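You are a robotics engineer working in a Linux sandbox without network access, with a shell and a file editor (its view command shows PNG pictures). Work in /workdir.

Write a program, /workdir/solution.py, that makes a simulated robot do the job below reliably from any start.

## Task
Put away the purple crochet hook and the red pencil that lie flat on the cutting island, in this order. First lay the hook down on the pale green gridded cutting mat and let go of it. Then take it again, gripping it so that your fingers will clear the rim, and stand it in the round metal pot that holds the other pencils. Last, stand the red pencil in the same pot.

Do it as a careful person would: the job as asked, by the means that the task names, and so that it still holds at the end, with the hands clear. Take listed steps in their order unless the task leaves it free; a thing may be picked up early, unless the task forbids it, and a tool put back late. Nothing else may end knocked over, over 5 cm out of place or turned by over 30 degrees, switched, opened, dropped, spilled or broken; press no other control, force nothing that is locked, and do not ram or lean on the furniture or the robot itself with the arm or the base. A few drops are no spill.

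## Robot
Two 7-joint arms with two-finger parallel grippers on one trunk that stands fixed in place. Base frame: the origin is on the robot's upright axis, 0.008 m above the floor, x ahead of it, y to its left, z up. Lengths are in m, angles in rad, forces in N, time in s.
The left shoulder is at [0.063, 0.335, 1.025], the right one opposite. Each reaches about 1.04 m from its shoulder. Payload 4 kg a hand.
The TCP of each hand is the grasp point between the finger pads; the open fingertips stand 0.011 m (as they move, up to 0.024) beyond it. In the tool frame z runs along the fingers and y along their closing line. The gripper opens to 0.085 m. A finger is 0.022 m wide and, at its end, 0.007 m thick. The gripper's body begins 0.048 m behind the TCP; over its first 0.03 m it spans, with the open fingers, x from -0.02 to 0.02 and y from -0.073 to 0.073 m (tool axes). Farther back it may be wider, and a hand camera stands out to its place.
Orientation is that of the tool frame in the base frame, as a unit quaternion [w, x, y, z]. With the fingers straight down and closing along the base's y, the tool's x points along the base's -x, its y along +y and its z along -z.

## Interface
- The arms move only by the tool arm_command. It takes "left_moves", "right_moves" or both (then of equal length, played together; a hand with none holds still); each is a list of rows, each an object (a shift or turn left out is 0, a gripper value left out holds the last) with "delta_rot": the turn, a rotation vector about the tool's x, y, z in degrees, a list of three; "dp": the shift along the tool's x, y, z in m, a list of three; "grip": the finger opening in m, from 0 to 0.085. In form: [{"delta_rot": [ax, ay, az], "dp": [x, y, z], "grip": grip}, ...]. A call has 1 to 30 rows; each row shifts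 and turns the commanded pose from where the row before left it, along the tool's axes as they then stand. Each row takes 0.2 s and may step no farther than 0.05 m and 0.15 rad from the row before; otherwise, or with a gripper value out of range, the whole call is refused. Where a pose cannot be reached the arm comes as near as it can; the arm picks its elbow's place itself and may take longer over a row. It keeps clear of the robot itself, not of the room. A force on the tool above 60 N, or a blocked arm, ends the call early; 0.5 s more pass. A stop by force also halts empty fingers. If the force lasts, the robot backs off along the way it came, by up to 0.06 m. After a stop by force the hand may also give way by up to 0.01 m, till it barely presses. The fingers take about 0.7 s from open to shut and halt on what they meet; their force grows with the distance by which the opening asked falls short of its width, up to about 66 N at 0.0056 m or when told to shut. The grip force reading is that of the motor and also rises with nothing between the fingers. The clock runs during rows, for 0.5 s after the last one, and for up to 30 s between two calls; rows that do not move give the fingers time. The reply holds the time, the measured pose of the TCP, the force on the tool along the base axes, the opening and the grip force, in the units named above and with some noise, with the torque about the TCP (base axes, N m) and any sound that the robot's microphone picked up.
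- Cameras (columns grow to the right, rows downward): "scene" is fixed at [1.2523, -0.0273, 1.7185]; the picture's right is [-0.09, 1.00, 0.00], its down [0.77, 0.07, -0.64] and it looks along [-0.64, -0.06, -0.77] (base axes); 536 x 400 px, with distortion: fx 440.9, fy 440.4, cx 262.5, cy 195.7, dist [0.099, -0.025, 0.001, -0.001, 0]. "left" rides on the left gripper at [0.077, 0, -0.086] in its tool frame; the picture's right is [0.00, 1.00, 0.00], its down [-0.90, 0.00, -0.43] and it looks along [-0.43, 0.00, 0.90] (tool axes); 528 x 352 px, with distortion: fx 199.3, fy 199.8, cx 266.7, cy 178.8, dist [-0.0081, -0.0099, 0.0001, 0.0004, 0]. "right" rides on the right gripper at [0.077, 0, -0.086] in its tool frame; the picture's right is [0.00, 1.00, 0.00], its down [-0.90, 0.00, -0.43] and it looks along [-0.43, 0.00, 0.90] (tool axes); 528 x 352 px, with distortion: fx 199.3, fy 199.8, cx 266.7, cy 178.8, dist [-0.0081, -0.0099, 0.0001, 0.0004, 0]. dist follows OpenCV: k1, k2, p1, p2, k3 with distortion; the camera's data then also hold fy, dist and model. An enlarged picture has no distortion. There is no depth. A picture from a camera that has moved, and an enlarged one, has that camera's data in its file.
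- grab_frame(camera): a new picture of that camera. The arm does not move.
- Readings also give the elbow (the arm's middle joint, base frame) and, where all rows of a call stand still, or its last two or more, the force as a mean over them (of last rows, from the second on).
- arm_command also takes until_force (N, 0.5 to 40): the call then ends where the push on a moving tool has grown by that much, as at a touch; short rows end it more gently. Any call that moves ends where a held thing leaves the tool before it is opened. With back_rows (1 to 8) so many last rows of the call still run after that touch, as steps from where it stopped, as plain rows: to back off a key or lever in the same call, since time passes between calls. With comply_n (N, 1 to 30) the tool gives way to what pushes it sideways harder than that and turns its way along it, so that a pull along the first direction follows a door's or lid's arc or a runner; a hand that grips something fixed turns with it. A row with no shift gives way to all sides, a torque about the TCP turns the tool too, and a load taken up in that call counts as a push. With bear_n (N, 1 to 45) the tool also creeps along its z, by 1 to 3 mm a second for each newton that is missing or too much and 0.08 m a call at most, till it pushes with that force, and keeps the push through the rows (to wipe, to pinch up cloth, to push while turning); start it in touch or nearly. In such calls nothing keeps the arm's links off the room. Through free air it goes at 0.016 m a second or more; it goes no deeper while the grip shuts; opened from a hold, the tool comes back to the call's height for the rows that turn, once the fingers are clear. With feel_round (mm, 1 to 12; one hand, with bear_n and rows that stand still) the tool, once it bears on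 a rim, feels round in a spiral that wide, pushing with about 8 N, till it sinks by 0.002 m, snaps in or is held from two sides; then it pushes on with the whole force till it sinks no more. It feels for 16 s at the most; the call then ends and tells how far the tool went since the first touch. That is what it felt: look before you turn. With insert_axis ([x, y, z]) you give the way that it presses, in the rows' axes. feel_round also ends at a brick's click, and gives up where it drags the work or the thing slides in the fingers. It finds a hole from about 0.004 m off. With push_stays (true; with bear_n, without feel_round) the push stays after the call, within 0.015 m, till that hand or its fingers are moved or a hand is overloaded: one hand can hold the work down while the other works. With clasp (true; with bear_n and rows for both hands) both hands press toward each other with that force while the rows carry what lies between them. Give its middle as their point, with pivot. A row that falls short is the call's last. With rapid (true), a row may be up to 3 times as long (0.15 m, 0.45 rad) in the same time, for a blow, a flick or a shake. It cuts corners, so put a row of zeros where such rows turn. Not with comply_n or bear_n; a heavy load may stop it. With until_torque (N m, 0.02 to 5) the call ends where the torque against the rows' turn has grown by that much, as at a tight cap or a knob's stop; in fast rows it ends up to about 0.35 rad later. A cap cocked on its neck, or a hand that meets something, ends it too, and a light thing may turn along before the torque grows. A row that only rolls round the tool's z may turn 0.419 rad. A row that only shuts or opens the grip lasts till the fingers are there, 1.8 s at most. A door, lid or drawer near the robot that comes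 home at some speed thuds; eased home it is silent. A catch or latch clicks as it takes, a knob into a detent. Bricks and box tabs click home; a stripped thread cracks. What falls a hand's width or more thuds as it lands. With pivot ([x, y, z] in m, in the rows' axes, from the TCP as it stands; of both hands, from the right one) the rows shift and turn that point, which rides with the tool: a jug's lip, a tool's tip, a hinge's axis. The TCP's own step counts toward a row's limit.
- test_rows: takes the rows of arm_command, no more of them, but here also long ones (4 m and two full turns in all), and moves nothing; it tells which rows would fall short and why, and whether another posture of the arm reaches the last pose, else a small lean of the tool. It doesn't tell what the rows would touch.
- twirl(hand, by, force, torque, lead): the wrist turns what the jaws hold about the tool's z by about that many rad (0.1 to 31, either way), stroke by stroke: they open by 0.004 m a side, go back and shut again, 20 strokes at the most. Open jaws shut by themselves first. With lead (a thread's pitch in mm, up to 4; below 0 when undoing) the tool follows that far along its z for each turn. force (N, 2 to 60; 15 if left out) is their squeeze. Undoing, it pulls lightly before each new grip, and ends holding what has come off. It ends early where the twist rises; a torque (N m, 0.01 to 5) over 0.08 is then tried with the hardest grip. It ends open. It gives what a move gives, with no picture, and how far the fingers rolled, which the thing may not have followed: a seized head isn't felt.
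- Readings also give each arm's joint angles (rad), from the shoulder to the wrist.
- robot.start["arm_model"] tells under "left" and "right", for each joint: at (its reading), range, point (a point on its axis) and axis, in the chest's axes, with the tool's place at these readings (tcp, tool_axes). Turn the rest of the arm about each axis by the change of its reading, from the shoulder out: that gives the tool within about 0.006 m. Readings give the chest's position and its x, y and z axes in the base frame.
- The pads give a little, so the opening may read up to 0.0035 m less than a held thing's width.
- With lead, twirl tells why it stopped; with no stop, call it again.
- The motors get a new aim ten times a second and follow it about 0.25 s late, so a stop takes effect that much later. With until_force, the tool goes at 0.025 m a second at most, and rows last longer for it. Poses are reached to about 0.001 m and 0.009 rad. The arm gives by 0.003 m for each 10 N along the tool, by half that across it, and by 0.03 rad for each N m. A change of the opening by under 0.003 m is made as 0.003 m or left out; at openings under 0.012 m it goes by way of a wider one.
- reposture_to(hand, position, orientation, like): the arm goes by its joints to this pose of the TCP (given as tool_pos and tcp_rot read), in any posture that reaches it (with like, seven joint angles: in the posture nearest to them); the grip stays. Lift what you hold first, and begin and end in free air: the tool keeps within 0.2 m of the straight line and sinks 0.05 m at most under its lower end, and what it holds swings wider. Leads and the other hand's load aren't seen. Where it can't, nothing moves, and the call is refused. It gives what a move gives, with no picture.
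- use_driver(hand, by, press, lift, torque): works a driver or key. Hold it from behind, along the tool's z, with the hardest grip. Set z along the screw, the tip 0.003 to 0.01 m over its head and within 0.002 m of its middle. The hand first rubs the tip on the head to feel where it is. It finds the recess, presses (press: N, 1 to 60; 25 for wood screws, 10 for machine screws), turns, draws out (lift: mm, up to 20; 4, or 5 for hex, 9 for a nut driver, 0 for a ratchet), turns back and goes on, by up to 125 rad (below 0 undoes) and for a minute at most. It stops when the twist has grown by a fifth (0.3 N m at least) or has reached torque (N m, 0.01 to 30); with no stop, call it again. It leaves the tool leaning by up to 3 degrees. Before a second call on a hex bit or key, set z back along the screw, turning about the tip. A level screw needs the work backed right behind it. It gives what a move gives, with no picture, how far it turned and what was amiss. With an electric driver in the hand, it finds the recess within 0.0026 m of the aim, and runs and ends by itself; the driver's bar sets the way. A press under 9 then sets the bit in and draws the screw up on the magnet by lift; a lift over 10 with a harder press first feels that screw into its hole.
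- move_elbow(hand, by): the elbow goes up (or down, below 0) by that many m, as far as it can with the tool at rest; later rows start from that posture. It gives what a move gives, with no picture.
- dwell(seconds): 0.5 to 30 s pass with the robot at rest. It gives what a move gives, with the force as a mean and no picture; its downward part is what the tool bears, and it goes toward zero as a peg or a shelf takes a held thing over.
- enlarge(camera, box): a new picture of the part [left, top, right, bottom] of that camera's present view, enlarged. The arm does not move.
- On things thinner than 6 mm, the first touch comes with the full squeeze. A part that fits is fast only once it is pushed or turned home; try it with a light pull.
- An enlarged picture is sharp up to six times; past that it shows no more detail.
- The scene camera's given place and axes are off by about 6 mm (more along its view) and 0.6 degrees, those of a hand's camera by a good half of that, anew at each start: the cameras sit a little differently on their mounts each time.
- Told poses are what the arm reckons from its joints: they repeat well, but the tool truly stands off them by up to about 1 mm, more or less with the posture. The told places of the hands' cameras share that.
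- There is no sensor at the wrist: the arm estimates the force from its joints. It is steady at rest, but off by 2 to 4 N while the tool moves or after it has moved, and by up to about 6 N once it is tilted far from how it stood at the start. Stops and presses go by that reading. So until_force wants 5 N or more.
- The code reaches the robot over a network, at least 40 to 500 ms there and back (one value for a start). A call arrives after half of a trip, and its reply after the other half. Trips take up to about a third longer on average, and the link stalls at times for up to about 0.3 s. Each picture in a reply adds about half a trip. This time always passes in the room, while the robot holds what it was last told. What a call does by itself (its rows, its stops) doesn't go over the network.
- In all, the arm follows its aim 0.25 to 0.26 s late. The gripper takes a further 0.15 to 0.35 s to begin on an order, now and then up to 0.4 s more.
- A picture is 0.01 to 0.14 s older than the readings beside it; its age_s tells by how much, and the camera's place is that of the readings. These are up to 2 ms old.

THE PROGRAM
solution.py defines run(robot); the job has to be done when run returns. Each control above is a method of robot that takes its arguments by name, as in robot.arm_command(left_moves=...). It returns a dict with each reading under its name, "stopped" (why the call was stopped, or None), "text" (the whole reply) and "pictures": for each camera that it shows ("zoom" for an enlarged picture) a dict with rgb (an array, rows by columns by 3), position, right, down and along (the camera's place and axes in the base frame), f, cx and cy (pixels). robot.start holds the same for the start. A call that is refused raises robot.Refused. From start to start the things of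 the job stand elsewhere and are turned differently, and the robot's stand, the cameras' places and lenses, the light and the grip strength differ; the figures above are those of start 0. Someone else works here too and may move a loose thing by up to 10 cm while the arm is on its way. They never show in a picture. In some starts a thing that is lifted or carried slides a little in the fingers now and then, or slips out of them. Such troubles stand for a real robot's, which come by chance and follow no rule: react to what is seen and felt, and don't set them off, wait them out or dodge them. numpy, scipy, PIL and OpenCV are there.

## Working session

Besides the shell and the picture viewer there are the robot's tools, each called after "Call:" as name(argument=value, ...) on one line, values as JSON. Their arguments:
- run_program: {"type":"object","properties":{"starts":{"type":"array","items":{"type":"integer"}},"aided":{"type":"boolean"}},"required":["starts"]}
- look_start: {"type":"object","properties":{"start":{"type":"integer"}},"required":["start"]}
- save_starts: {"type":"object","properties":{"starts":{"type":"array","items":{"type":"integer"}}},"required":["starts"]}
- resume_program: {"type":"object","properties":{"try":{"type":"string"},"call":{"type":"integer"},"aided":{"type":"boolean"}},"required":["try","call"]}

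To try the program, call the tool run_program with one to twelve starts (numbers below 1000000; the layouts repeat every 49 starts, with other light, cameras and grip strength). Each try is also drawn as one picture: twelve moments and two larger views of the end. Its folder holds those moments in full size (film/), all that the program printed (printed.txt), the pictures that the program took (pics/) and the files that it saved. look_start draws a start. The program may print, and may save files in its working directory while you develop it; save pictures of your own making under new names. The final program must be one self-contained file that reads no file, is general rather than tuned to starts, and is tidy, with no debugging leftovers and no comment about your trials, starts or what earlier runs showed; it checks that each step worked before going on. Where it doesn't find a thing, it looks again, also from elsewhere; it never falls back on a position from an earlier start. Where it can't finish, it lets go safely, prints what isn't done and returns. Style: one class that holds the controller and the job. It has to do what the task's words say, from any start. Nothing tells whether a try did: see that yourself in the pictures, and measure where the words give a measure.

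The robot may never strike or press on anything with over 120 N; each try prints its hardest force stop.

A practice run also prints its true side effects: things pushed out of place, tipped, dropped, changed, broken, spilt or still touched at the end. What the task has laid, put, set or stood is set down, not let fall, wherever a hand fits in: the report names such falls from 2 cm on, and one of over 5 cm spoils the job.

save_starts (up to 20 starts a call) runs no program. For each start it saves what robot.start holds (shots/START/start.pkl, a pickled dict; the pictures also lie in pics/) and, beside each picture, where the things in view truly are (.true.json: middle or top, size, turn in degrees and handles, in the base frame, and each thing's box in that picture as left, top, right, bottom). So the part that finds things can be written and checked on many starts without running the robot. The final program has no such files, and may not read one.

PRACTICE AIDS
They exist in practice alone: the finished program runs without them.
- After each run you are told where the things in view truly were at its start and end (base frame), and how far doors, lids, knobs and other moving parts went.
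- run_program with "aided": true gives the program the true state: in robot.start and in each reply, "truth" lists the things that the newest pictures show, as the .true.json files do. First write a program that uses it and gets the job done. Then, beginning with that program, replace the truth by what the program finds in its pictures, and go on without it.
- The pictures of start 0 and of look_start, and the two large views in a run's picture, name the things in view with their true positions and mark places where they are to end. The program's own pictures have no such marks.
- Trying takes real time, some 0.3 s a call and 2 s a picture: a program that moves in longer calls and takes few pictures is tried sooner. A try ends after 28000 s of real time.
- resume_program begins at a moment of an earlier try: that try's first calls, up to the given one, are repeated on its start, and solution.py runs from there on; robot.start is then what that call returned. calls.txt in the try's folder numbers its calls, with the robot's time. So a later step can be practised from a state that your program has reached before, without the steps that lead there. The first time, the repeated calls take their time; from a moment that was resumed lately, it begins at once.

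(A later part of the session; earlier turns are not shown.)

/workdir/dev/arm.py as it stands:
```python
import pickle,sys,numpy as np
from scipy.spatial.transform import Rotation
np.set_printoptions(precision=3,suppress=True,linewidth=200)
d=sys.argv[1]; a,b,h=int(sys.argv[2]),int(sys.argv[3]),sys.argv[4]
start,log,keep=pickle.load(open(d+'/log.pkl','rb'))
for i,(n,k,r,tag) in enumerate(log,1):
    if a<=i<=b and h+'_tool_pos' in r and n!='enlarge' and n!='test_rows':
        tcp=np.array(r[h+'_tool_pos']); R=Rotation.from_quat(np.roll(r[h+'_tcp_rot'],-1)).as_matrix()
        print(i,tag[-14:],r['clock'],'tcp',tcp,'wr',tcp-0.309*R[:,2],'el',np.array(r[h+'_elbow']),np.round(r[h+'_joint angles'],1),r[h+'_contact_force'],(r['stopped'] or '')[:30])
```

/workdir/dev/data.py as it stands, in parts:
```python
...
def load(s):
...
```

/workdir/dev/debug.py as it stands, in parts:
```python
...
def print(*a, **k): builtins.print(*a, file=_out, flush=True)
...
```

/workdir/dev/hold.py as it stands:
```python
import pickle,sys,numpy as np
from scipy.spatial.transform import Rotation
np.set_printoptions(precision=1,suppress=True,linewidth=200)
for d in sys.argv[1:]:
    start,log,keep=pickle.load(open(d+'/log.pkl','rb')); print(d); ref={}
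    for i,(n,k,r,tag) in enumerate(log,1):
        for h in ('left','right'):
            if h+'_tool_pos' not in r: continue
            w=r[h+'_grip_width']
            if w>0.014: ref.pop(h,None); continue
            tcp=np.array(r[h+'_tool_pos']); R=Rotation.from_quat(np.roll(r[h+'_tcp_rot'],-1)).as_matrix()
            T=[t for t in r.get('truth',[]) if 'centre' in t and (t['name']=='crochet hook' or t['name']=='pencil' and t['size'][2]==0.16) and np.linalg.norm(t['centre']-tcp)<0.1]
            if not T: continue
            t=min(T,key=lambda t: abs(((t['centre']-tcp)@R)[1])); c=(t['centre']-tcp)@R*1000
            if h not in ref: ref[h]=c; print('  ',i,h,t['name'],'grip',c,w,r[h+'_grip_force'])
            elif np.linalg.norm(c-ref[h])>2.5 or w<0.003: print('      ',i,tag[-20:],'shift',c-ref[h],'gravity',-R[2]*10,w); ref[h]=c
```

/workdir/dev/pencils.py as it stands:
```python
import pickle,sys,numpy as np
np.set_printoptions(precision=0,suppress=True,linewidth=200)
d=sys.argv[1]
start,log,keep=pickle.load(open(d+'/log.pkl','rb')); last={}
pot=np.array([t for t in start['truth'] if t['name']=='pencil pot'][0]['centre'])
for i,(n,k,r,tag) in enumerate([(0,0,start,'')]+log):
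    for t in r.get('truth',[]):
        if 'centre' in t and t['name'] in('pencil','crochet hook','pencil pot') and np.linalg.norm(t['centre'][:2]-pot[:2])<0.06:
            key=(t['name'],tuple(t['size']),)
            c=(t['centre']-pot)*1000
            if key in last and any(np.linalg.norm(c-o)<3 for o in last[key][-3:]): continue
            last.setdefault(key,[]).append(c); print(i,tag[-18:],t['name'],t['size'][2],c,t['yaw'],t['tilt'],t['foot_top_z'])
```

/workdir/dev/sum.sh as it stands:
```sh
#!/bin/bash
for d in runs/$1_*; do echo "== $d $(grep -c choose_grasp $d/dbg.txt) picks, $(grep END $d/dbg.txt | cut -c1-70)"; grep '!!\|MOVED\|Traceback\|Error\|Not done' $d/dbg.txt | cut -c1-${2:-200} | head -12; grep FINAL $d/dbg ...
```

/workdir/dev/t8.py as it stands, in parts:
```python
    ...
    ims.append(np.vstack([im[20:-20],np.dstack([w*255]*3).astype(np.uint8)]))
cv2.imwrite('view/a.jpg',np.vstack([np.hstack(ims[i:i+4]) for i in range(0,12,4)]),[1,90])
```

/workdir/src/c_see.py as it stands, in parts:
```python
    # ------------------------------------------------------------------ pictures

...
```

Call:
run_program(starts=[1,2,7,22,17,19,3,4], aided=true)

```text
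start 1: the program ran to its end; ended at 260 s after 130 calls; force stops 0; side effects: none; picture: runs/012_start1/film.png
truly, at the start (base frame, m): crochet hook middle [0.664, -0.072, 0.93], turned 46.0 degrees; cutting mat top [0.92, -0.045, 0.928], turned -95.0 degrees; pencil middle [0.53, -0.135, 0.929], turned -94.0 degrees; pencil middle [0.461, -0.039, 1.009], turned -96.0 degrees; pencil middle [0.438, -0.061, 1.013], turned -95.0 degrees; pencil middle [0.497, -0.041, 1.021], turned -95.0 degrees; pencil middle [0.514, -0.068, 1.017], turned -95.0 degrees; pencil middle [0.462, -0.108, 1.015], turned -96.0 degrees; pencil pot middle [0.475, -0.073, 0.985], turned -95.0 degrees; pencil middle [0.483, -0.109, 1.012], turned -96.0 degrees; pattern portfolio middle [0.59, 0.228, 0.969], turned -93.0 degrees; pattern portfolio middle [0.589, 0.219, 0.961], turned -81.0 degrees; pattern portfolio middle [0.586, 0.22, 0.95], turned -92.0 degrees; thread catcher middle [0.344, -0.183, 0.796], turned -95.0 degrees; pattern portfolio middle [0.591, 0.21, 0.931], turned -89.0 degrees; pattern portfolio middle [0.598, 0.225, 0.94], turned -81.0 degrees
truly, at the end (base frame, m): crochet hook middle [0.501, -0.09, 1.001], turned -120.0 degrees; cutting mat top [0.92, -0.045, 0.928], turned -95.0 degrees; pencil pot top [0.475, -0.073, 0.929], turned -95.0 degrees; pencil middle [0.447, -0.09, 1.007], turned 121.0 degrees; pencil middle [0.462, -0.108, 1.015], turned -96.0 degrees; pencil middle [0.483, -0.109, 1.012], turned -96.0 degrees; pattern portfolio middle [0.59, 0.228, 0.969], turned -93.0 degrees; thread catcher middle [0.344, -0.183, 0.796], turned -95.0 degrees; pattern portfolio middle [0.589, 0.219, 0.961], turned -81.0 degrees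; pin box middle [0.579, -0.244, 0.937], turned -95.0 degrees
truly, parts that move: near island drawer slides from 0 (shut) to 312 (open) mm: 0 at the start, 0 to 0 on the way, 0 at the end

start 2: the program ran to its end; ended at 285 s after 148 calls; force stops 0; side effects: none; picture: runs/012_start2/film.png
truly, at the start (base frame, m): crochet hook middle [0.775, -0.017, 0.937], turned 178.0 degrees; cutting mat top [0.774, -0.314, 0.935], turned 176.0 degrees; pencil middle [0.671, 0.073, 0.936], turned 178.0 degrees; thread tangle middle [0.548, -0.16, 0.939], turned -121.0 degrees; pin box middle [0.564, 0.019, 0.944], turned 176.0 degrees; marking chalk middle [0.638, -0.248, 0.939], turned -164.0 degrees; thread catcher middle [0.617, 0.256, 0.803], turned 176.0 degrees; pencil middle [0.696, 0.142, 1.022], turned 176.0 degrees; thread tangle middle [0.537, -0.42, 0.939], turned -119.0 degrees; pencil middle [0.695, 0.12, 1.019], turned 176.0 degrees; thimble middle [0.615, -0.364, 0.946], turned 176.0 degrees; pencil middle [0.742, 0.167, 1.02], turned 176.0 degrees; pencil middle [0.737, 0.091, 1.024], turned 176.0 degrees; pencil pot middle [0.731, 0.129, 0.992], turned 176.0 degrees; pencil middle [0.765, 0.145, 1.016], turned 176.0 degrees; pencil middle [0.764, 0.109, 1.027], turned 177.0 degrees
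truly, at the end (base frame, m): crochet hook middle [0.713, 0.149, 1.007], turned -134.0 degrees; cutting mat top [0.774, -0.314, 0.935], turned 176.0 degrees; pencil pot top [0.732, 0.126, 0.936], turned 179.0 degrees; pencil middle [0.714, 0.098, 1.014], turned 142.0 degrees; thread tangle middle [0.537, -0.42, 0.939], turned -119.0 degrees; thimble middle [0.615, -0.364, 0.946], turned 176.0 degrees
truly, parts that move: near island drawer slides from 0 (shut) to 312 (open) mm: 0 at the start, 0 to 0 on the way, 0 at the end

start 7: the program ran to its end; ended at 318 s after 166 calls; force stops 0; side effects: none; picture: runs/012_start7/film.png
truly, at the start (base frame, m): crochet hook middle [0.602, 0.028, 0.945], turned -2.0 degrees; cutting mat top [0.893, 0.067, 0.942], turned -92.0 degrees; pencil middle [0.51, -0.047, 0.943], turned -92.0 degrees; pencil middle [0.441, 0.061, 1.035], turned -6.0 degrees; pencil middle [0.469, 0.078, 1.031], turned -6.0 degrees; pencil middle [0.438, 0.025, 1.023], turned -6.0 degrees; pencil middle [0.461, 0.002, 1.027], turned -6.0 degrees; pencil middle [0.509, 0.047, 1.026], turned -7.0 degrees; pencil pot middle [0.473, 0.039, 0.999], turned -6.0 degrees; pencil middle [0.508, 0.025, 1.03], turned -6.0 degrees; thread catcher middle [0.328, -0.109, 0.81], turned -92.0 degrees; pin box middle [0.567, -0.154, 0.952], turned -92.0 degrees; pattern portfolio middle [0.546, 0.309, 0.975], turned -77.0 degrees; pattern portfolio middle [0.546, 0.317, 0.983], turned -89.0 degrees; pattern portfolio middle [0.543, 0.31, 0.964], turned -88.0 degrees; pattern portfolio middle [0.548, 0.3, 0.945], turned -85.0 degrees
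truly, at the end (base frame, m): crochet hook middle [0.483, 0.006, 1.016], turned -168.0 degrees; cutting mat top [0.893, 0.066, 0.942], turned -91.0 degrees; pencil pot top [0.473, 0.039, 0.943], turned -6.0 degrees; pencil middle [0.497, 0.018, 1.021], turned 55.0 degrees; pattern portfolio middle [0.546, 0.317, 0.983], turned -89.0 degrees; pattern portfolio middle [0.546, 0.309, 0.975], turned -77.0 degrees; pattern portfolio middle [0.543, 0.31, 0.964], turned -88.0 degrees; pattern portfolio middle [0.555, 0.315, 0.954], turned -77.0 degrees; pattern portfolio middle [0.548, 0.3, 0.945], turned -85.0 degrees; pencil middle [0.469, 0.078, 1.031], turned -6.0 degrees; pencil middle [0.441, 0.061, 1.035], turned -6.0 degrees

start 22: the program ran to its end; ended at 396 s after 206 calls; force stops 0; side effects: none; picture: runs/012_start22/film.png
truly, at the start (base frame, m): crochet hook middle [0.865, -0.082, 0.93], turned -116.0 degrees; cutting mat top [0.896, 0.218, 0.927], turned 132.0 degrees; pencil middle [0.787, -0.217, 0.928], turned -46.0 degrees; pencil middle [0.669, -0.202, 1.008], turned -48.0 degrees; pencil middle [0.671, -0.234, 1.012], turned -48.0 degrees; pencil middle [0.696, -0.177, 1.02], turned -48.0 degrees; pattern portfolio middle [0.562, 0.074, 0.968], turned -46.0 degrees; pattern portfolio middle [0.567, 0.067, 0.96], turned -34.0 degrees; pattern portfolio middle [0.565, 0.066, 0.949], turned -44.0 degrees; pencil middle [0.721, -0.248, 1.015], turned -48.0 degrees; pencil pot middle [0.705, -0.215, 0.984], turned -48.0 degrees; pencil middle [0.728, -0.183, 1.016], turned -48.0 degrees; pattern portfolio middle [0.57, 0.078, 0.939], turned -33.0 degrees; pencil middle [0.737, -0.233, 1.011], turned -49.0 degrees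; pattern portfolio middle [0.575, 0.062, 0.93], turned -41.0 degrees
truly, at the end (base frame, m): crochet hook middle [0.69, -0.244, 1.0], turned -29.0 degrees; cutting mat top [0.896, 0.218, 0.927], turned 132.0 degrees; pencil pot top [0.704, -0.215, 0.928], turned -48.0 degrees; pencil middle [0.716, -0.186, 1.006], turned 94.0 degrees
truly, parts that move: near island drawer slides from 0 (shut) to 312 (open) mm: 0 at the start, 0 to 0 on the way, 0 at the end

start 17: the program ran to its end; ended at 282 s after 151 calls; force stops 0; side effects: none; picture: runs/012_start17/film.png
truly, at the start (base frame, m): crochet hook middle [0.646, -0.146, 0.929], turned 82.0 degrees; cutting mat top [0.899, 0.011, 0.926], turned -95.0 degrees; pencil middle [0.51, -0.084, 0.928], turned -93.0 degrees; pencil middle [0.44, 0.012, 1.008], turned -95.0 degrees; pencil middle [0.418, -0.011, 1.011], turned -95.0 degrees; pencil middle [0.476, 0.01, 1.019], turned -95.0 degrees; pencil middle [0.442, -0.057, 1.014], turned -95.0 degrees; pencil middle [0.494, -0.017, 1.015], turned -95.0 degrees; pencil middle [0.463, -0.058, 1.01], turned -96.0 degrees; pencil pot middle [0.455, -0.023, 0.984], turned -95.0 degrees; pin box middle [0.561, -0.192, 0.936], turned -95.0 degrees; thread catcher middle [0.325, -0.134, 0.795], turned -95.0 degrees; pattern portfolio middle [0.566, 0.28, 0.968], turned -92.0 degrees; pattern portfolio middle [0.565, 0.271, 0.96], turned -80.0 degrees; pattern portfolio middle [0.563, 0.272, 0.949], turned -91.0 degrees; pattern portfolio middle [0.567, 0.262, 0.93], turned -88.0 degrees
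truly, at the end (base frame, m): crochet hook middle [0.494, -0.053, 0.992], turned -137.0 degrees; cutting mat top [0.899, 0.011, 0.926], turned -95.0 degrees; pencil pot top [0.488, -0.036, 0.928], turned -94.0 degrees; pencil middle [0.484, -0.035, 1.002], turned 73.0 degrees; pattern portfolio middle [0.566, 0.28, 0.968], turned -92.0 degrees; pattern portfolio middle [0.565, 0.271, 0.96], turned -80.0 degrees; pattern portfolio middle [0.563, 0.272, 0.949], turned -91.0 degrees; pattern portfolio middle [0.575, 0.277, 0.939], turned -80.0 degrees; pattern portfolio middle [0.567, 0.262, 0.93], turned -88.0 degrees
truly, parts that move: near island drawer slides from 0 (shut) to 312 (open) mm: 0 at the start, 0 to 0 on the way, 0 at the end

start 19: the program ran to its end; ended at 337 s after 163 calls; force stops 0; side effects: none; picture: runs/012_start19/film.png
truly, at the start (base frame, m): crochet hook middle [0.629, -0.036, 0.927], turned 2.0 degrees; cutting mat top [0.897, 0.043, 0.924], turned -93.0 degrees; pencil middle [0.511, -0.063, 0.926], turned -93.0 degrees; pencil middle [0.527, -0.024, 1.013], turned 168.0 degrees; pencil middle [0.49, 0.011, 1.008], turned 168.0 degrees; pencil middle [0.493, 0.032, 1.012], turned 168.0 degrees; pencil middle [0.556, -0.01, 1.017], turned 169.0 degrees; pencil middle [0.542, 0.05, 1.009], turned 168.0 degrees; pin box middle [0.566, -0.171, 0.934], turned -93.0 degrees; pattern portfolio middle [0.555, 0.301, 0.966], turned -90.0 degrees; pattern portfolio middle [0.554, 0.292, 0.958], turned -78.0 degrees; pencil pot middle [0.526, 0.015, 0.982], turned 168.0 degrees; pattern portfolio middle [0.552, 0.293, 0.947], turned -89.0 degrees; pencil middle [0.562, 0.026, 1.006], turned 168.0 degrees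; thread catcher middle [0.329, -0.121, 0.793], turned -93.0 degrees; pattern portfolio middle [0.557, 0.283, 0.928], turned -86.0 degrees
truly, at the end (base frame, m): crochet hook middle [0.518, 0.039, 0.996], turned -154.0 degrees; cutting mat top [0.897, 0.043, 0.924], turned -93.0 degrees; pencil pot top [0.527, 0.014, 0.926], turned 169.0 degrees; pencil middle [0.504, -0.01, 1.004], turned 77.0 degrees; pattern portfolio middle [0.555, 0.301, 0.966], turned -90.0 degrees; pattern portfolio middle [0.554, 0.292, 0.958], turned -78.0 degrees; pattern portfolio middle [0.552, 0.293, 0.947], turned -89.0 degrees; pattern portfolio middle [0.564, 0.298, 0.937], turned -78.0 degrees; pattern portfolio middle [0.557, 0.283, 0.928], turned -86.0 degrees
truly, parts that move: near island drawer slides from 0 (shut) to 312 (open) mm: 0 at the start, 0 to 0 on the way, 0 at the end

start 3: the program ran to its end; ended at 292 s after 140 calls; force stops 0; side effects: none; picture: runs/012_start3/film.png
truly, at the start (base frame, m): crochet hook middle [0.626, -0.045, 0.932], turned 99.0 degrees; cutting mat top [0.87, 0.068, 0.929], turned -86.0 degrees; pencil middle [0.501, -0.087, 0.931], turned -84.0 degrees; pencil middle [0.43, -0.072, 1.017], turned -86.0 degrees; pencil middle [0.451, -0.07, 1.013], turned -86.0 degrees; pencil middle [0.398, -0.03, 1.014], turned -86.0 degrees; pencil middle [0.416, -0.004, 1.01], turned -86.0 degrees; pencil middle [0.453, 0.0, 1.022], turned -85.0 degrees; pencil middle [0.474, -0.024, 1.018], turned -86.0 degrees; pencil pot middle [0.437, -0.036, 0.987], turned -86.0 degrees; pin box middle [0.569, -0.186, 0.939], turned -86.0 degrees; pattern portfolio middle [0.498, 0.28, 0.971], turned -83.0 degrees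; pattern portfolio middle [0.499, 0.272, 0.963], turned -71.0 degrees; thread catcher middle [0.327, -0.166, 0.798], turned -86.0 degrees; pattern portfolio middle [0.496, 0.273, 0.952], turned -82.0 degrees; pattern portfolio middle [0.502, 0.263, 0.933], turned -79.0 degrees
truly, at the end (base frame, m): crochet hook middle [0.418, -0.056, 1.003], turned 140.0 degrees; cutting mat top [0.87, 0.068, 0.929], turned -86.0 degrees; pencil pot top [0.437, -0.036, 0.931], turned -86.0 degrees; pencil middle [0.431, -0.003, 1.009], turned 89.0 degrees; pattern portfolio middle [0.498, 0.28, 0.971], turned -83.0 degrees; pattern portfolio middle [0.499, 0.272, 0.963], turned -71.0 degrees; pattern portfolio middle [0.496, 0.273, 0.952], turned -82.0 degrees; pattern portfolio middle [0.507, 0.279, 0.942], turned -71.0 degrees; pattern portfolio middle [0.502, 0.263, 0.933], turned -79.0 degrees; pencil middle [0.43, -0.072, 1.017], turned -86.0 degrees
truly, parts that move: near island drawer slides from 0 (shut) to 312 (open) mm: 0 at the start, 0 to 0 on the way, 0 at the end

start 4: the program ran to its end; ended at 269 s after 142 calls; force stops 0; side effects: none; picture: runs/012_start4/film.png
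truly, at the start (base frame, m): crochet hook middle [0.661, 0.05, 0.942], turned 90.0 degrees; cutting mat top [0.782, -0.215, 0.94], turned -177.0 degrees; pencil middle [0.636, 0.158, 0.941], turned -176.0 degrees; thread tangle middle [0.54, -0.087, 0.944], turned -115.0 degrees; pin box middle [0.535, 0.093, 0.949], turned -177.0 degrees; pencil middle [0.655, 0.208, 1.024], turned -178.0 degrees; pencil middle [0.653, 0.229, 1.027], turned -177.0 degrees; marking chalk middle [0.64, -0.164, 0.944], turned -157.0 degrees; thread tangle middle [0.559, -0.347, 0.944], turned -113.0 degrees; thread catcher middle [0.561, 0.334, 0.808], turned -177.0 degrees; thimble middle [0.631, -0.283, 0.951], turned -177.0 degrees; pencil middle [0.7, 0.183, 1.029], turned -177.0 degrees; pencil middle [0.695, 0.259, 1.025], turned -177.0 degrees; pencil pot middle [0.689, 0.221, 0.997], turned -177.0 degrees; pencil middle [0.724, 0.204, 1.033], turned -177.0 degrees; pencil middle [0.721, 0.24, 1.021], turned -177.0 degrees
truly, at the end (base frame, m): crochet hook middle [0.671, 0.246, 1.013], turned -140.0 degrees; cutting mat top [0.782, -0.215, 0.94], turned -177.0 degrees; pencil pot top [0.689, 0.222, 0.941], turned -177.0 degrees; pencil middle [0.676, 0.193, 1.019], turned 179.0 degrees; thread tangle middle [0.559, -0.347, 0.944], turned -113.0 degrees
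truly, parts that move: near island drawer slides from 0 (shut) to 312 (open) mm: 0 at the start, 0 to 0 on the way, 0 at the end
```

```bash
cd /workdir; dev/sum.sh 012; grep -h check_hold runs/012_*/dbg.txt | awk '{printf "%s %s/%s/%s; ", $4,$9,$11,$13}'; echo; grep -h "touch.*dz" runs/012_*/dbg.txt | awk '{printf "%s %s; ", $4,$NF}'
```

```text
== runs/012_start1 4 picks, END 259.5 130 standing {'pencil', 'hook'} cpu 69.979346369
   FINAL hook [ 26. -17.  16.] span 0.143 74    FINAL pencil [-28. -17.  22.] span 0.157 14 
== runs/012_start17 4 picks, END 281.8 151 standing {'pencil', 'hook'} cpu 87.172273992
[114 242] MOVED pencil pot [0.455, -0.023, 0.984] -95.0 -> [0.49, -0.036, 0.984] -93.0 0 /stand
[118 249] MOVED red [0.491, -0.018, 0.996] -78.0 -> [0.484, -0.035, 1.002] 73.0 37 /inspect_pot/travel
[118 249] MOVED red [0.484, -0.035, 1.002] 73.0 -> [0.491, -0.018, 0.996] -78.0 35 /inspect_pot/travel
[119 256] MOVED red [0.491, -0.018, 0.996] -78.0 -> [0.484, -0.035, 1.002] 73.0 37 /inspect_pot/travel
[119 256] MOVED red [0.484, -0.035, 1.002] 73.0 -> [0.491, -0.018, 0.996] -78.0 35 /inspect_pot/travel
[120 258] MOVED red [0.491, -0.018, 0.996] -78.0 -> [0.484, -0.035, 1.002] 73.0 37 /inspect_pot/travel
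[120 258] MOVED red [0.484, -0.035, 1.002] 73.0 -> [0.491, -0.018, 0.996] -78.0 35 /inspect_pot/travel
[121 260] MOVED red [0.491, -0.018, 0.996] -78.0 -> [0.484, -0.035, 1.002] 73.0 37 /inspect_pot
[121 260] MOVED red [0.484, -0.035, 1.002] 73.0 -> [0.491, -0.018, 0.996] -78.0 35 /inspect_pot
[122 260] MOVED red [0.491, -0.018, 0.996] -78.0 -> [0.484, -0.035, 1.002] 73.0 37 /inspect_pot
[122 260] MOVED red [0.484, -0.035, 1.002] 73.0 -> [0.491, -0.018, 0.996] -78.0 35 /inspect_pot
[123 261] MOVED red [0.491, -0.018, 0.996] -78.0 -> [0.484, -0.035, 1.002] 73.0 37 /inspect_pot
   FINAL hook [  6. -17.   8.] span 0.129 94    FINAL pencil [ 3. 18. 12.] span 0.136 35 
== runs/012_start19 5 picks, END 337.0 163 standing {'pencil', 'hook'} cpu 73.899650255
[60 126] !! /pick/confirm: the hook is not where it was expected (array([ 0.7787, -0.1298,  0.9276,  1.6459,  0.    ]), np.float64(0.9944444444444445), np.float32(0.44319153))
   FINAL hook [-9. 25. 14.] span 0.14 111    FINAL pencil [-23. -24.  22.] span 0.158 14 
== runs/012_start2 5 picks, END 284.8 148 standing {'pencil', 'hook'} cpu 69.417072658
[93 180] !! /pick/travel: the right arm has no way to its goal right hand would fall short: row 9, 10, 11 (row 9: joint 7 at its end (1 is at the shoulder); short by 0.02 m and 0.087 rad; another post
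[104 198] !! /lay/travel: the right arm has no way to its goal right hand would fall short: row 10, 11, 12, 13 (row 10: joint 6, 7 at its end (1 is at the shoulder); short by 0.021 m and 0.262 rad; an
[122 238] MOVED fabric bolt [0.686, -0.009, 0.643] -93.0 -> [0.649, -0.347, 0.586] -93.0 0 /pick/touch
   FINAL hook [-19.  23.  15.] span 0.143 107    FINAL pencil [-18. -28.  22.] span 0.157 14 
== runs/012_start22 7 picks, END 395.5 206 standing {'pencil', 'hook'} cpu 80.759672466
[38 83] MOVED crochet hook [0.865, -0.082, 0.93] -116.0 -> [0.848, -0.125, 0.93] -116.0 0 /pick/travel
[40 84] !! /pick/confirm: the hook is not where it was expected None
[107 195] !! /stand/travel: the right arm has no way to its goal right hand would fall short: row 18 (row 18: joint 1, 6 at its end (1 is at the shoulder); short by 0.011 m and 0.105 rad; another post
[112 213] !! /stand: the right arm fell short of its goal (0, array([[ 0.6466, -0.246 ,  1.2572,  4.5106, -1.0165, -0.3745],        [ 0.6515, -0.2478,  1.2375,  4.5163, -1.0138, -0.3354],        [ 0.6
   FINAL hook [-14. -29.  16.] span 0.144 106    FINAL pencil [12. 29. 22.] span 0.157 17 
== runs/012_start3 4 picks, END 291.6 140 standing {'hook', 'pencil'} cpu 63.396960103
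   FINAL hook [-19. -20.  16.] span 0.144 76    FINAL pencil [-6. 33. 22.] span 0.158 14 
== runs/012_start4 4 picks, END 269.1 142 standing {'pencil', 'hook'} cpu 62.378400884
[101 195] MOVED fabric bolt [0.66, 0.078, 0.648] -87.0 -> [0.662, -0.262, 0.591] -86.0 0 /lay
   FINAL hook [-18.  24.  16.] span 0.143 107    FINAL pencil [-13. -29.  22.] span 0.157 16 
== runs/012_start7 5 picks, END 318.4 166 standing {'hook', 'pencil'} cpu 76.03728475
[34 75] MOVED crochet hook [0.602, 0.028, 0.945] -2.0 -> [0.62, -0.034, 0.945] -2.0 0 /pick/travel
[35 75] !! /pick/confirm: the hook is not where it was expected None
[115 223] !! /lay: stopped in row 3 (right hand): the held thing left the tool; the commanded pose is now the measured one (np.float64(0.9758620689655172), np.float32(0.22569716))
   FINAL hook [ 10. -33.  17.] span 0.145 76    FINAL pencil [ 24. -21.  22.] span 0.155 18 
hook -1.2/0.1/-0.3; hook 2.4/-0.5/2.5; pencil 1.3/-0.1/-0.9; pencil 3.5/1.0/-0.8; hook -0.8/-0.5/0.8; hook -0.8/-1.6/0.3; pencil 2.0/-0.3/0.8; pencil 7.2/-16.0/-0.6; hook -15.0/0.4/-0.6; hook 2.9/-3.0/2.9; pencil 0.6/-0.4/0.1; pencil 6.6/-2.7/-0.4; hook 2.3/-0.2/1.0; hook 3.2/-1.7/1.0; pencil 0.7/-0.2/0.2; pencil 3.7/0.3/-1.0; hook -1.7/0.7/-0.3; hook -0.5/0.1/0.2; hook -0.3/0.2/1.0; hook 0.2/-0.0/0.8; pencil -1.3/-3.5/0.9; pencil 2.8/0.6/-0.5; pencil 3.0/0.1/-0.2; hook 1.1/-0.7/0.2; hook 4.0/-0.8/0.6; pencil -0.8/0.6/0.1; pencil 6.7/-1.7/-0.4; hook 0.5/0.0/-0.0; hook 1.1/-0.2/0.4; pencil -9.7/-0.4/-0.2; pencil 2.8/0.5/0.1; hook 0.5/-7.0/0.4; hook -1.5/0.0/0.9; pencil 2.7/-0.8/0.6; pencil 4.6/-0.1/0.5; 
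True -1.0; True -2.4; True 4.1; True 6.3; True -0.7; True 3.9; True -0.5; True 3.7; True 2.6; True -1.4; True 0.3; True -2.3; True 0.8; True -1.0; True 0.8; True -5.2; 
```

```bash
cd /workdir && python3 dev/hold.py runs/012_start17 runs/012_start19 runs/012_start7 runs/012_start3; python3 dev/arm.py runs/012_start17 106 117 left | cut -c1-170; python3 dev/arm.py runs/012_start17 106 117 right | cut -c1-170 | tail -1;  python3 dev/pencils.py runs/012_start17 | awk '$1>100 && $1<118' | cut -c1-100; cat > dev/scn.py <<'E'
import pickle,sys,glob,cv2,numpy as np
ims=[]
for d in sorted(glob.glob('runs/%s_*'%sys.argv[1])):
    start,log,keep=pickle.load(open(d+'/log.pkl','rb'))
    for i,l in enumerate(log,1):
        if '#scene' in l[3]:
            im=l[2]['pictures']['zoom']['rgb'][...,::-1]; sh=im.shape; im=cv2.resize(im,(260,260)); cv2.putText(im,d[9:]+' %d'%i,(3,14),0,.5,(0,255,255)); ims.append(im)
print(sh)
while len(ims)%6: ims.append(ims[0]*0)
cv2.imwrite('view/a.jpg',np.vstack([np.hstack(ims[i:i+6]) for i in range(0,len(ims),6)]))
E
python3 dev/scn.py 012
```

```text
runs/012_start17
   40 right crochet hook grip [-53.2   1.6 -17.5] 0.0119 67.5
   58 right crochet hook grip [30.8  2.3 67.4] 0.0059 66.0
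       66 /stand shift [-0.  -2.4  2.3] gravity [ 5.4 -0.2  8.4] 0.0059
   89 right pencil grip [-33.2   0.8  30.2] 0.0089 67.5
   108 right pencil grip [24.6 -1.1 62.7] 0.0089 67.7
       111 /stand/travel shift [-12.7   0.1   7.7] gravity [ 7.9 -2.9  5.4] 0.0089
       114 /stand shift [-18.7   1.7   5.2] gravity [ 7.7 -1.5  6.2] 0.0079
runs/012_start19
   44 right crochet hook grip [-16.7  -0.5  10.3] 0.012 88.7
   87 left crochet hook grip [28.2 -0.5 63.3] 0.0061 86.8
       90 /stand/travel shift [-1.4  2.5  3. ] gravity [-0.8 -2.6  9.6] 0.0061
   120 right pencil grip [-58.8  -1.3  35.6] 0.0088 89.0
   140 left pencil grip [30.1 -0.8 53.2] 0.0088 89.1
       143 /stand/travel shift [-2.3  0.8  3.4] gravity [ 7.7 -0.   6.4] 0.008
runs/012_start7
   57 left crochet hook grip [-36.   -0.2 -11.7] 0.0121 94.2
       60 /lay/travel shift [-4.9  0.7  4. ] gravity [-7.6 -0.   6.4] 0.0121
       62 /lay/touch shift [ 2.2 -0.3 -2. ] gravity [-7.7 -0.   6.4] 0.0121
   75 left crochet hook grip [29.8  1.4 66.3] 0.0059 92.1
       79 /stand/travel shift [ 1.8 -0.7  1.6] gravity [ 6.  -1.5  7.9] 0.0059
   110 right pencil grip [-47.7  -0.5  15.3] 0.0079 93.4
       115 /lay shift [-1.9  1.  13.3] gravity [-1.7 -1.7  9.7] 0.0
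   141 right pencil grip [25.2  0.1 63.7] 0.0088 93.4
runs/012_start3
   42 left crochet hook grip [-29.1  -0.    8.9] 0.0119 89.7
   60 left crochet hook grip [19.5  0.4 69. ] 0.0059 87.9
   94 left pencil grip [-39.1  -0.1  21.2] 0.0089 89.5
   117 right pencil grip [16.2  0.2 65.7] 0.0089 89.5
       120 /stand/travel shift [-0.1  0.3  3.4] gravity [-0.6  1.8  9.8] 0.0076
106 /pick/touch 224.6 tcp [0.321 0.42  1.26 ] wr [0.26  0.42  1.563] el [-0.023  0.377  1.435] [ 0.4 -0.2  0.6  1.3  0.1  1.8  0.2] [-1.8, 0.9, -0.5] stopped in row 12 (r
107 /pick 225.4 tcp [0.321 0.42  1.26 ] wr [0.26  0.42  1.563] el [-0.023  0.377  1.435] [ 0.4 -0.2  0.6  1.3  0.1  1.8  0.2] [-1.7, 0.9, -0.5] 
108 /pick 226.8 tcp [0.321 0.42  1.26 ] wr [0.26  0.42  1.563] el [-0.023  0.377  1.435] [ 0.4 -0.2  0.6  1.3  0.1  1.8  0.2] [-1.6, 0.8, -0.6] 
109 /pick 228.2 tcp [0.321 0.42  1.26 ] wr [0.26  0.42  1.563] el [-0.023  0.377  1.435] [ 0.4 -0.2  0.6  1.3  0.1  1.8  0.2] [-1.6, 1.0, -0.5] 
111 /stand/travel 236.2 tcp [0.321 0.42  1.26 ] wr [0.26  0.42  1.563] el [-0.023  0.377  1.435] [ 0.4 -0.2  0.6  1.3  0.1  1.8  0.2] [-0.6, 0.9, 0.1] 
112 /stand/travel 237.0 tcp [0.321 0.42  1.26 ] wr [0.26  0.42  1.563] el [-0.024  0.377  1.435] [ 0.4 -0.2  0.6  1.3  0.1  1.8  0.2] [-0.6, 0.9, 0.1] 
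114 /stand 242.4 tcp [0.321 0.42  1.26 ] wr [0.26  0.42  1.563] el [-0.024  0.377  1.435] [ 0.4 -0.2  0.6  1.3  0.1  1.8  0.2] [-0.4, 0.7, -0.1] 
115 /stand/touch 245.3 tcp [0.321 0.42  1.26 ] wr [0.26  0.42  1.563] el [-0.023  0.377  1.435] [ 0.4 -0.2  0.6  1.3  0.1  1.8  0.2] [-0.5, 0.2, 0.4] stopped in row 11 (r
116 /stand 246.7 tcp [0.321 0.42  1.26 ] wr [0.26  0.42  1.563] el [-0.023  0.377  1.435] [ 0.4 -0.2  0.6  1.3  0.1  1.8  0.2] [-0.6, 0.4, 0.2] 
117 /stand 249.3 tcp [0.321 0.42  1.26 ] wr [0.26  0.42  1.563] el [-0.023  0.377  1.435] [ 0.4 -0.2  0.6  1.3  0.1  1.8  0.2] [-0.1, -0.6, 0.3] 
117 /stand 249.3 tcp [ 0.39  -0.046  1.155] wr [ 0.14  -0.049  1.337] el [-0.115 -0.225  1.393] [-0.6 -0.5 -1.3  1.9  0.3  0.7  1.9] [1.1, 0.7, 0.4] 
111 /stand/travel pencil 0.16 [-15. -25. 234.] 82.0 35 [1.149, 1.286]
114 /stand pencil 0.16 [  1. -22.  61.] 99.0 48 [0.988, 1.102]
114 /stand pencil 0.168 [-2.  0. 27.] -94.0 9 [0.928, 1.095]
114 /stand pencil 0.176 [ 22. -47.  30.] -94.0 15 [0.927, 1.101]
114 /stand pencil 0.16 [12. 20. 24.] -101.0 7 [0.928, 1.088]
114 /stand pencil pot 0.12 [ 35. -13.   0.] -93.0 0 [0.924, 1.044]
115 /stand/touch pencil 0.16 [  3. -21.  51.] 99.0 49 [0.979, 1.091]
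115 /stand/touch pencil 0.176 [ 17. -42.  27.] -94.0 21 [0.927, 1.096]
115 /stand/touch pencil 0.16 [25. 21. 22.] -94.0 17 [0.927, 1.084]
115 /stand/touch pencil 0.176 [ 51. -16.  20.] -79.0 33 [0.927, 1.081]
115 /stand/touch pencil 0.184 [53. -4. 22.] -102.0 35 [0.927, 1.085]
116 /stand crochet hook 0.011 [ 39. -30.   8.] -137.0 94 [0.928, 1.057]
116 /stand pencil 0.16 [ 29. -12.  18.] 73.0 37 [0.934, 1.069]
116 /stand pencil 0.168 [ -5. -10.  27.] -95.0 10 [0.928, 1.095]
116 /stand pencil 0.176 [  1. -32.  30.] -92.0 14 [0.927, 1.101]
116 /stand pencil 0.168 [ 28. -24.  14.] -111.0 36 [0.927, 1.07]
116 /stand pencil 0.16 [36.  5. 12.] -78.0 35 [0.928, 1.064]
116 /stand pencil 0.184 [53.  1. 23.] -101.0 34 [0.927, 1.086]
116 /stand pencil 0.176 [56. -9. 19.] -76.0 34 [0.927, 1.079]
(396, 536, 3)
```

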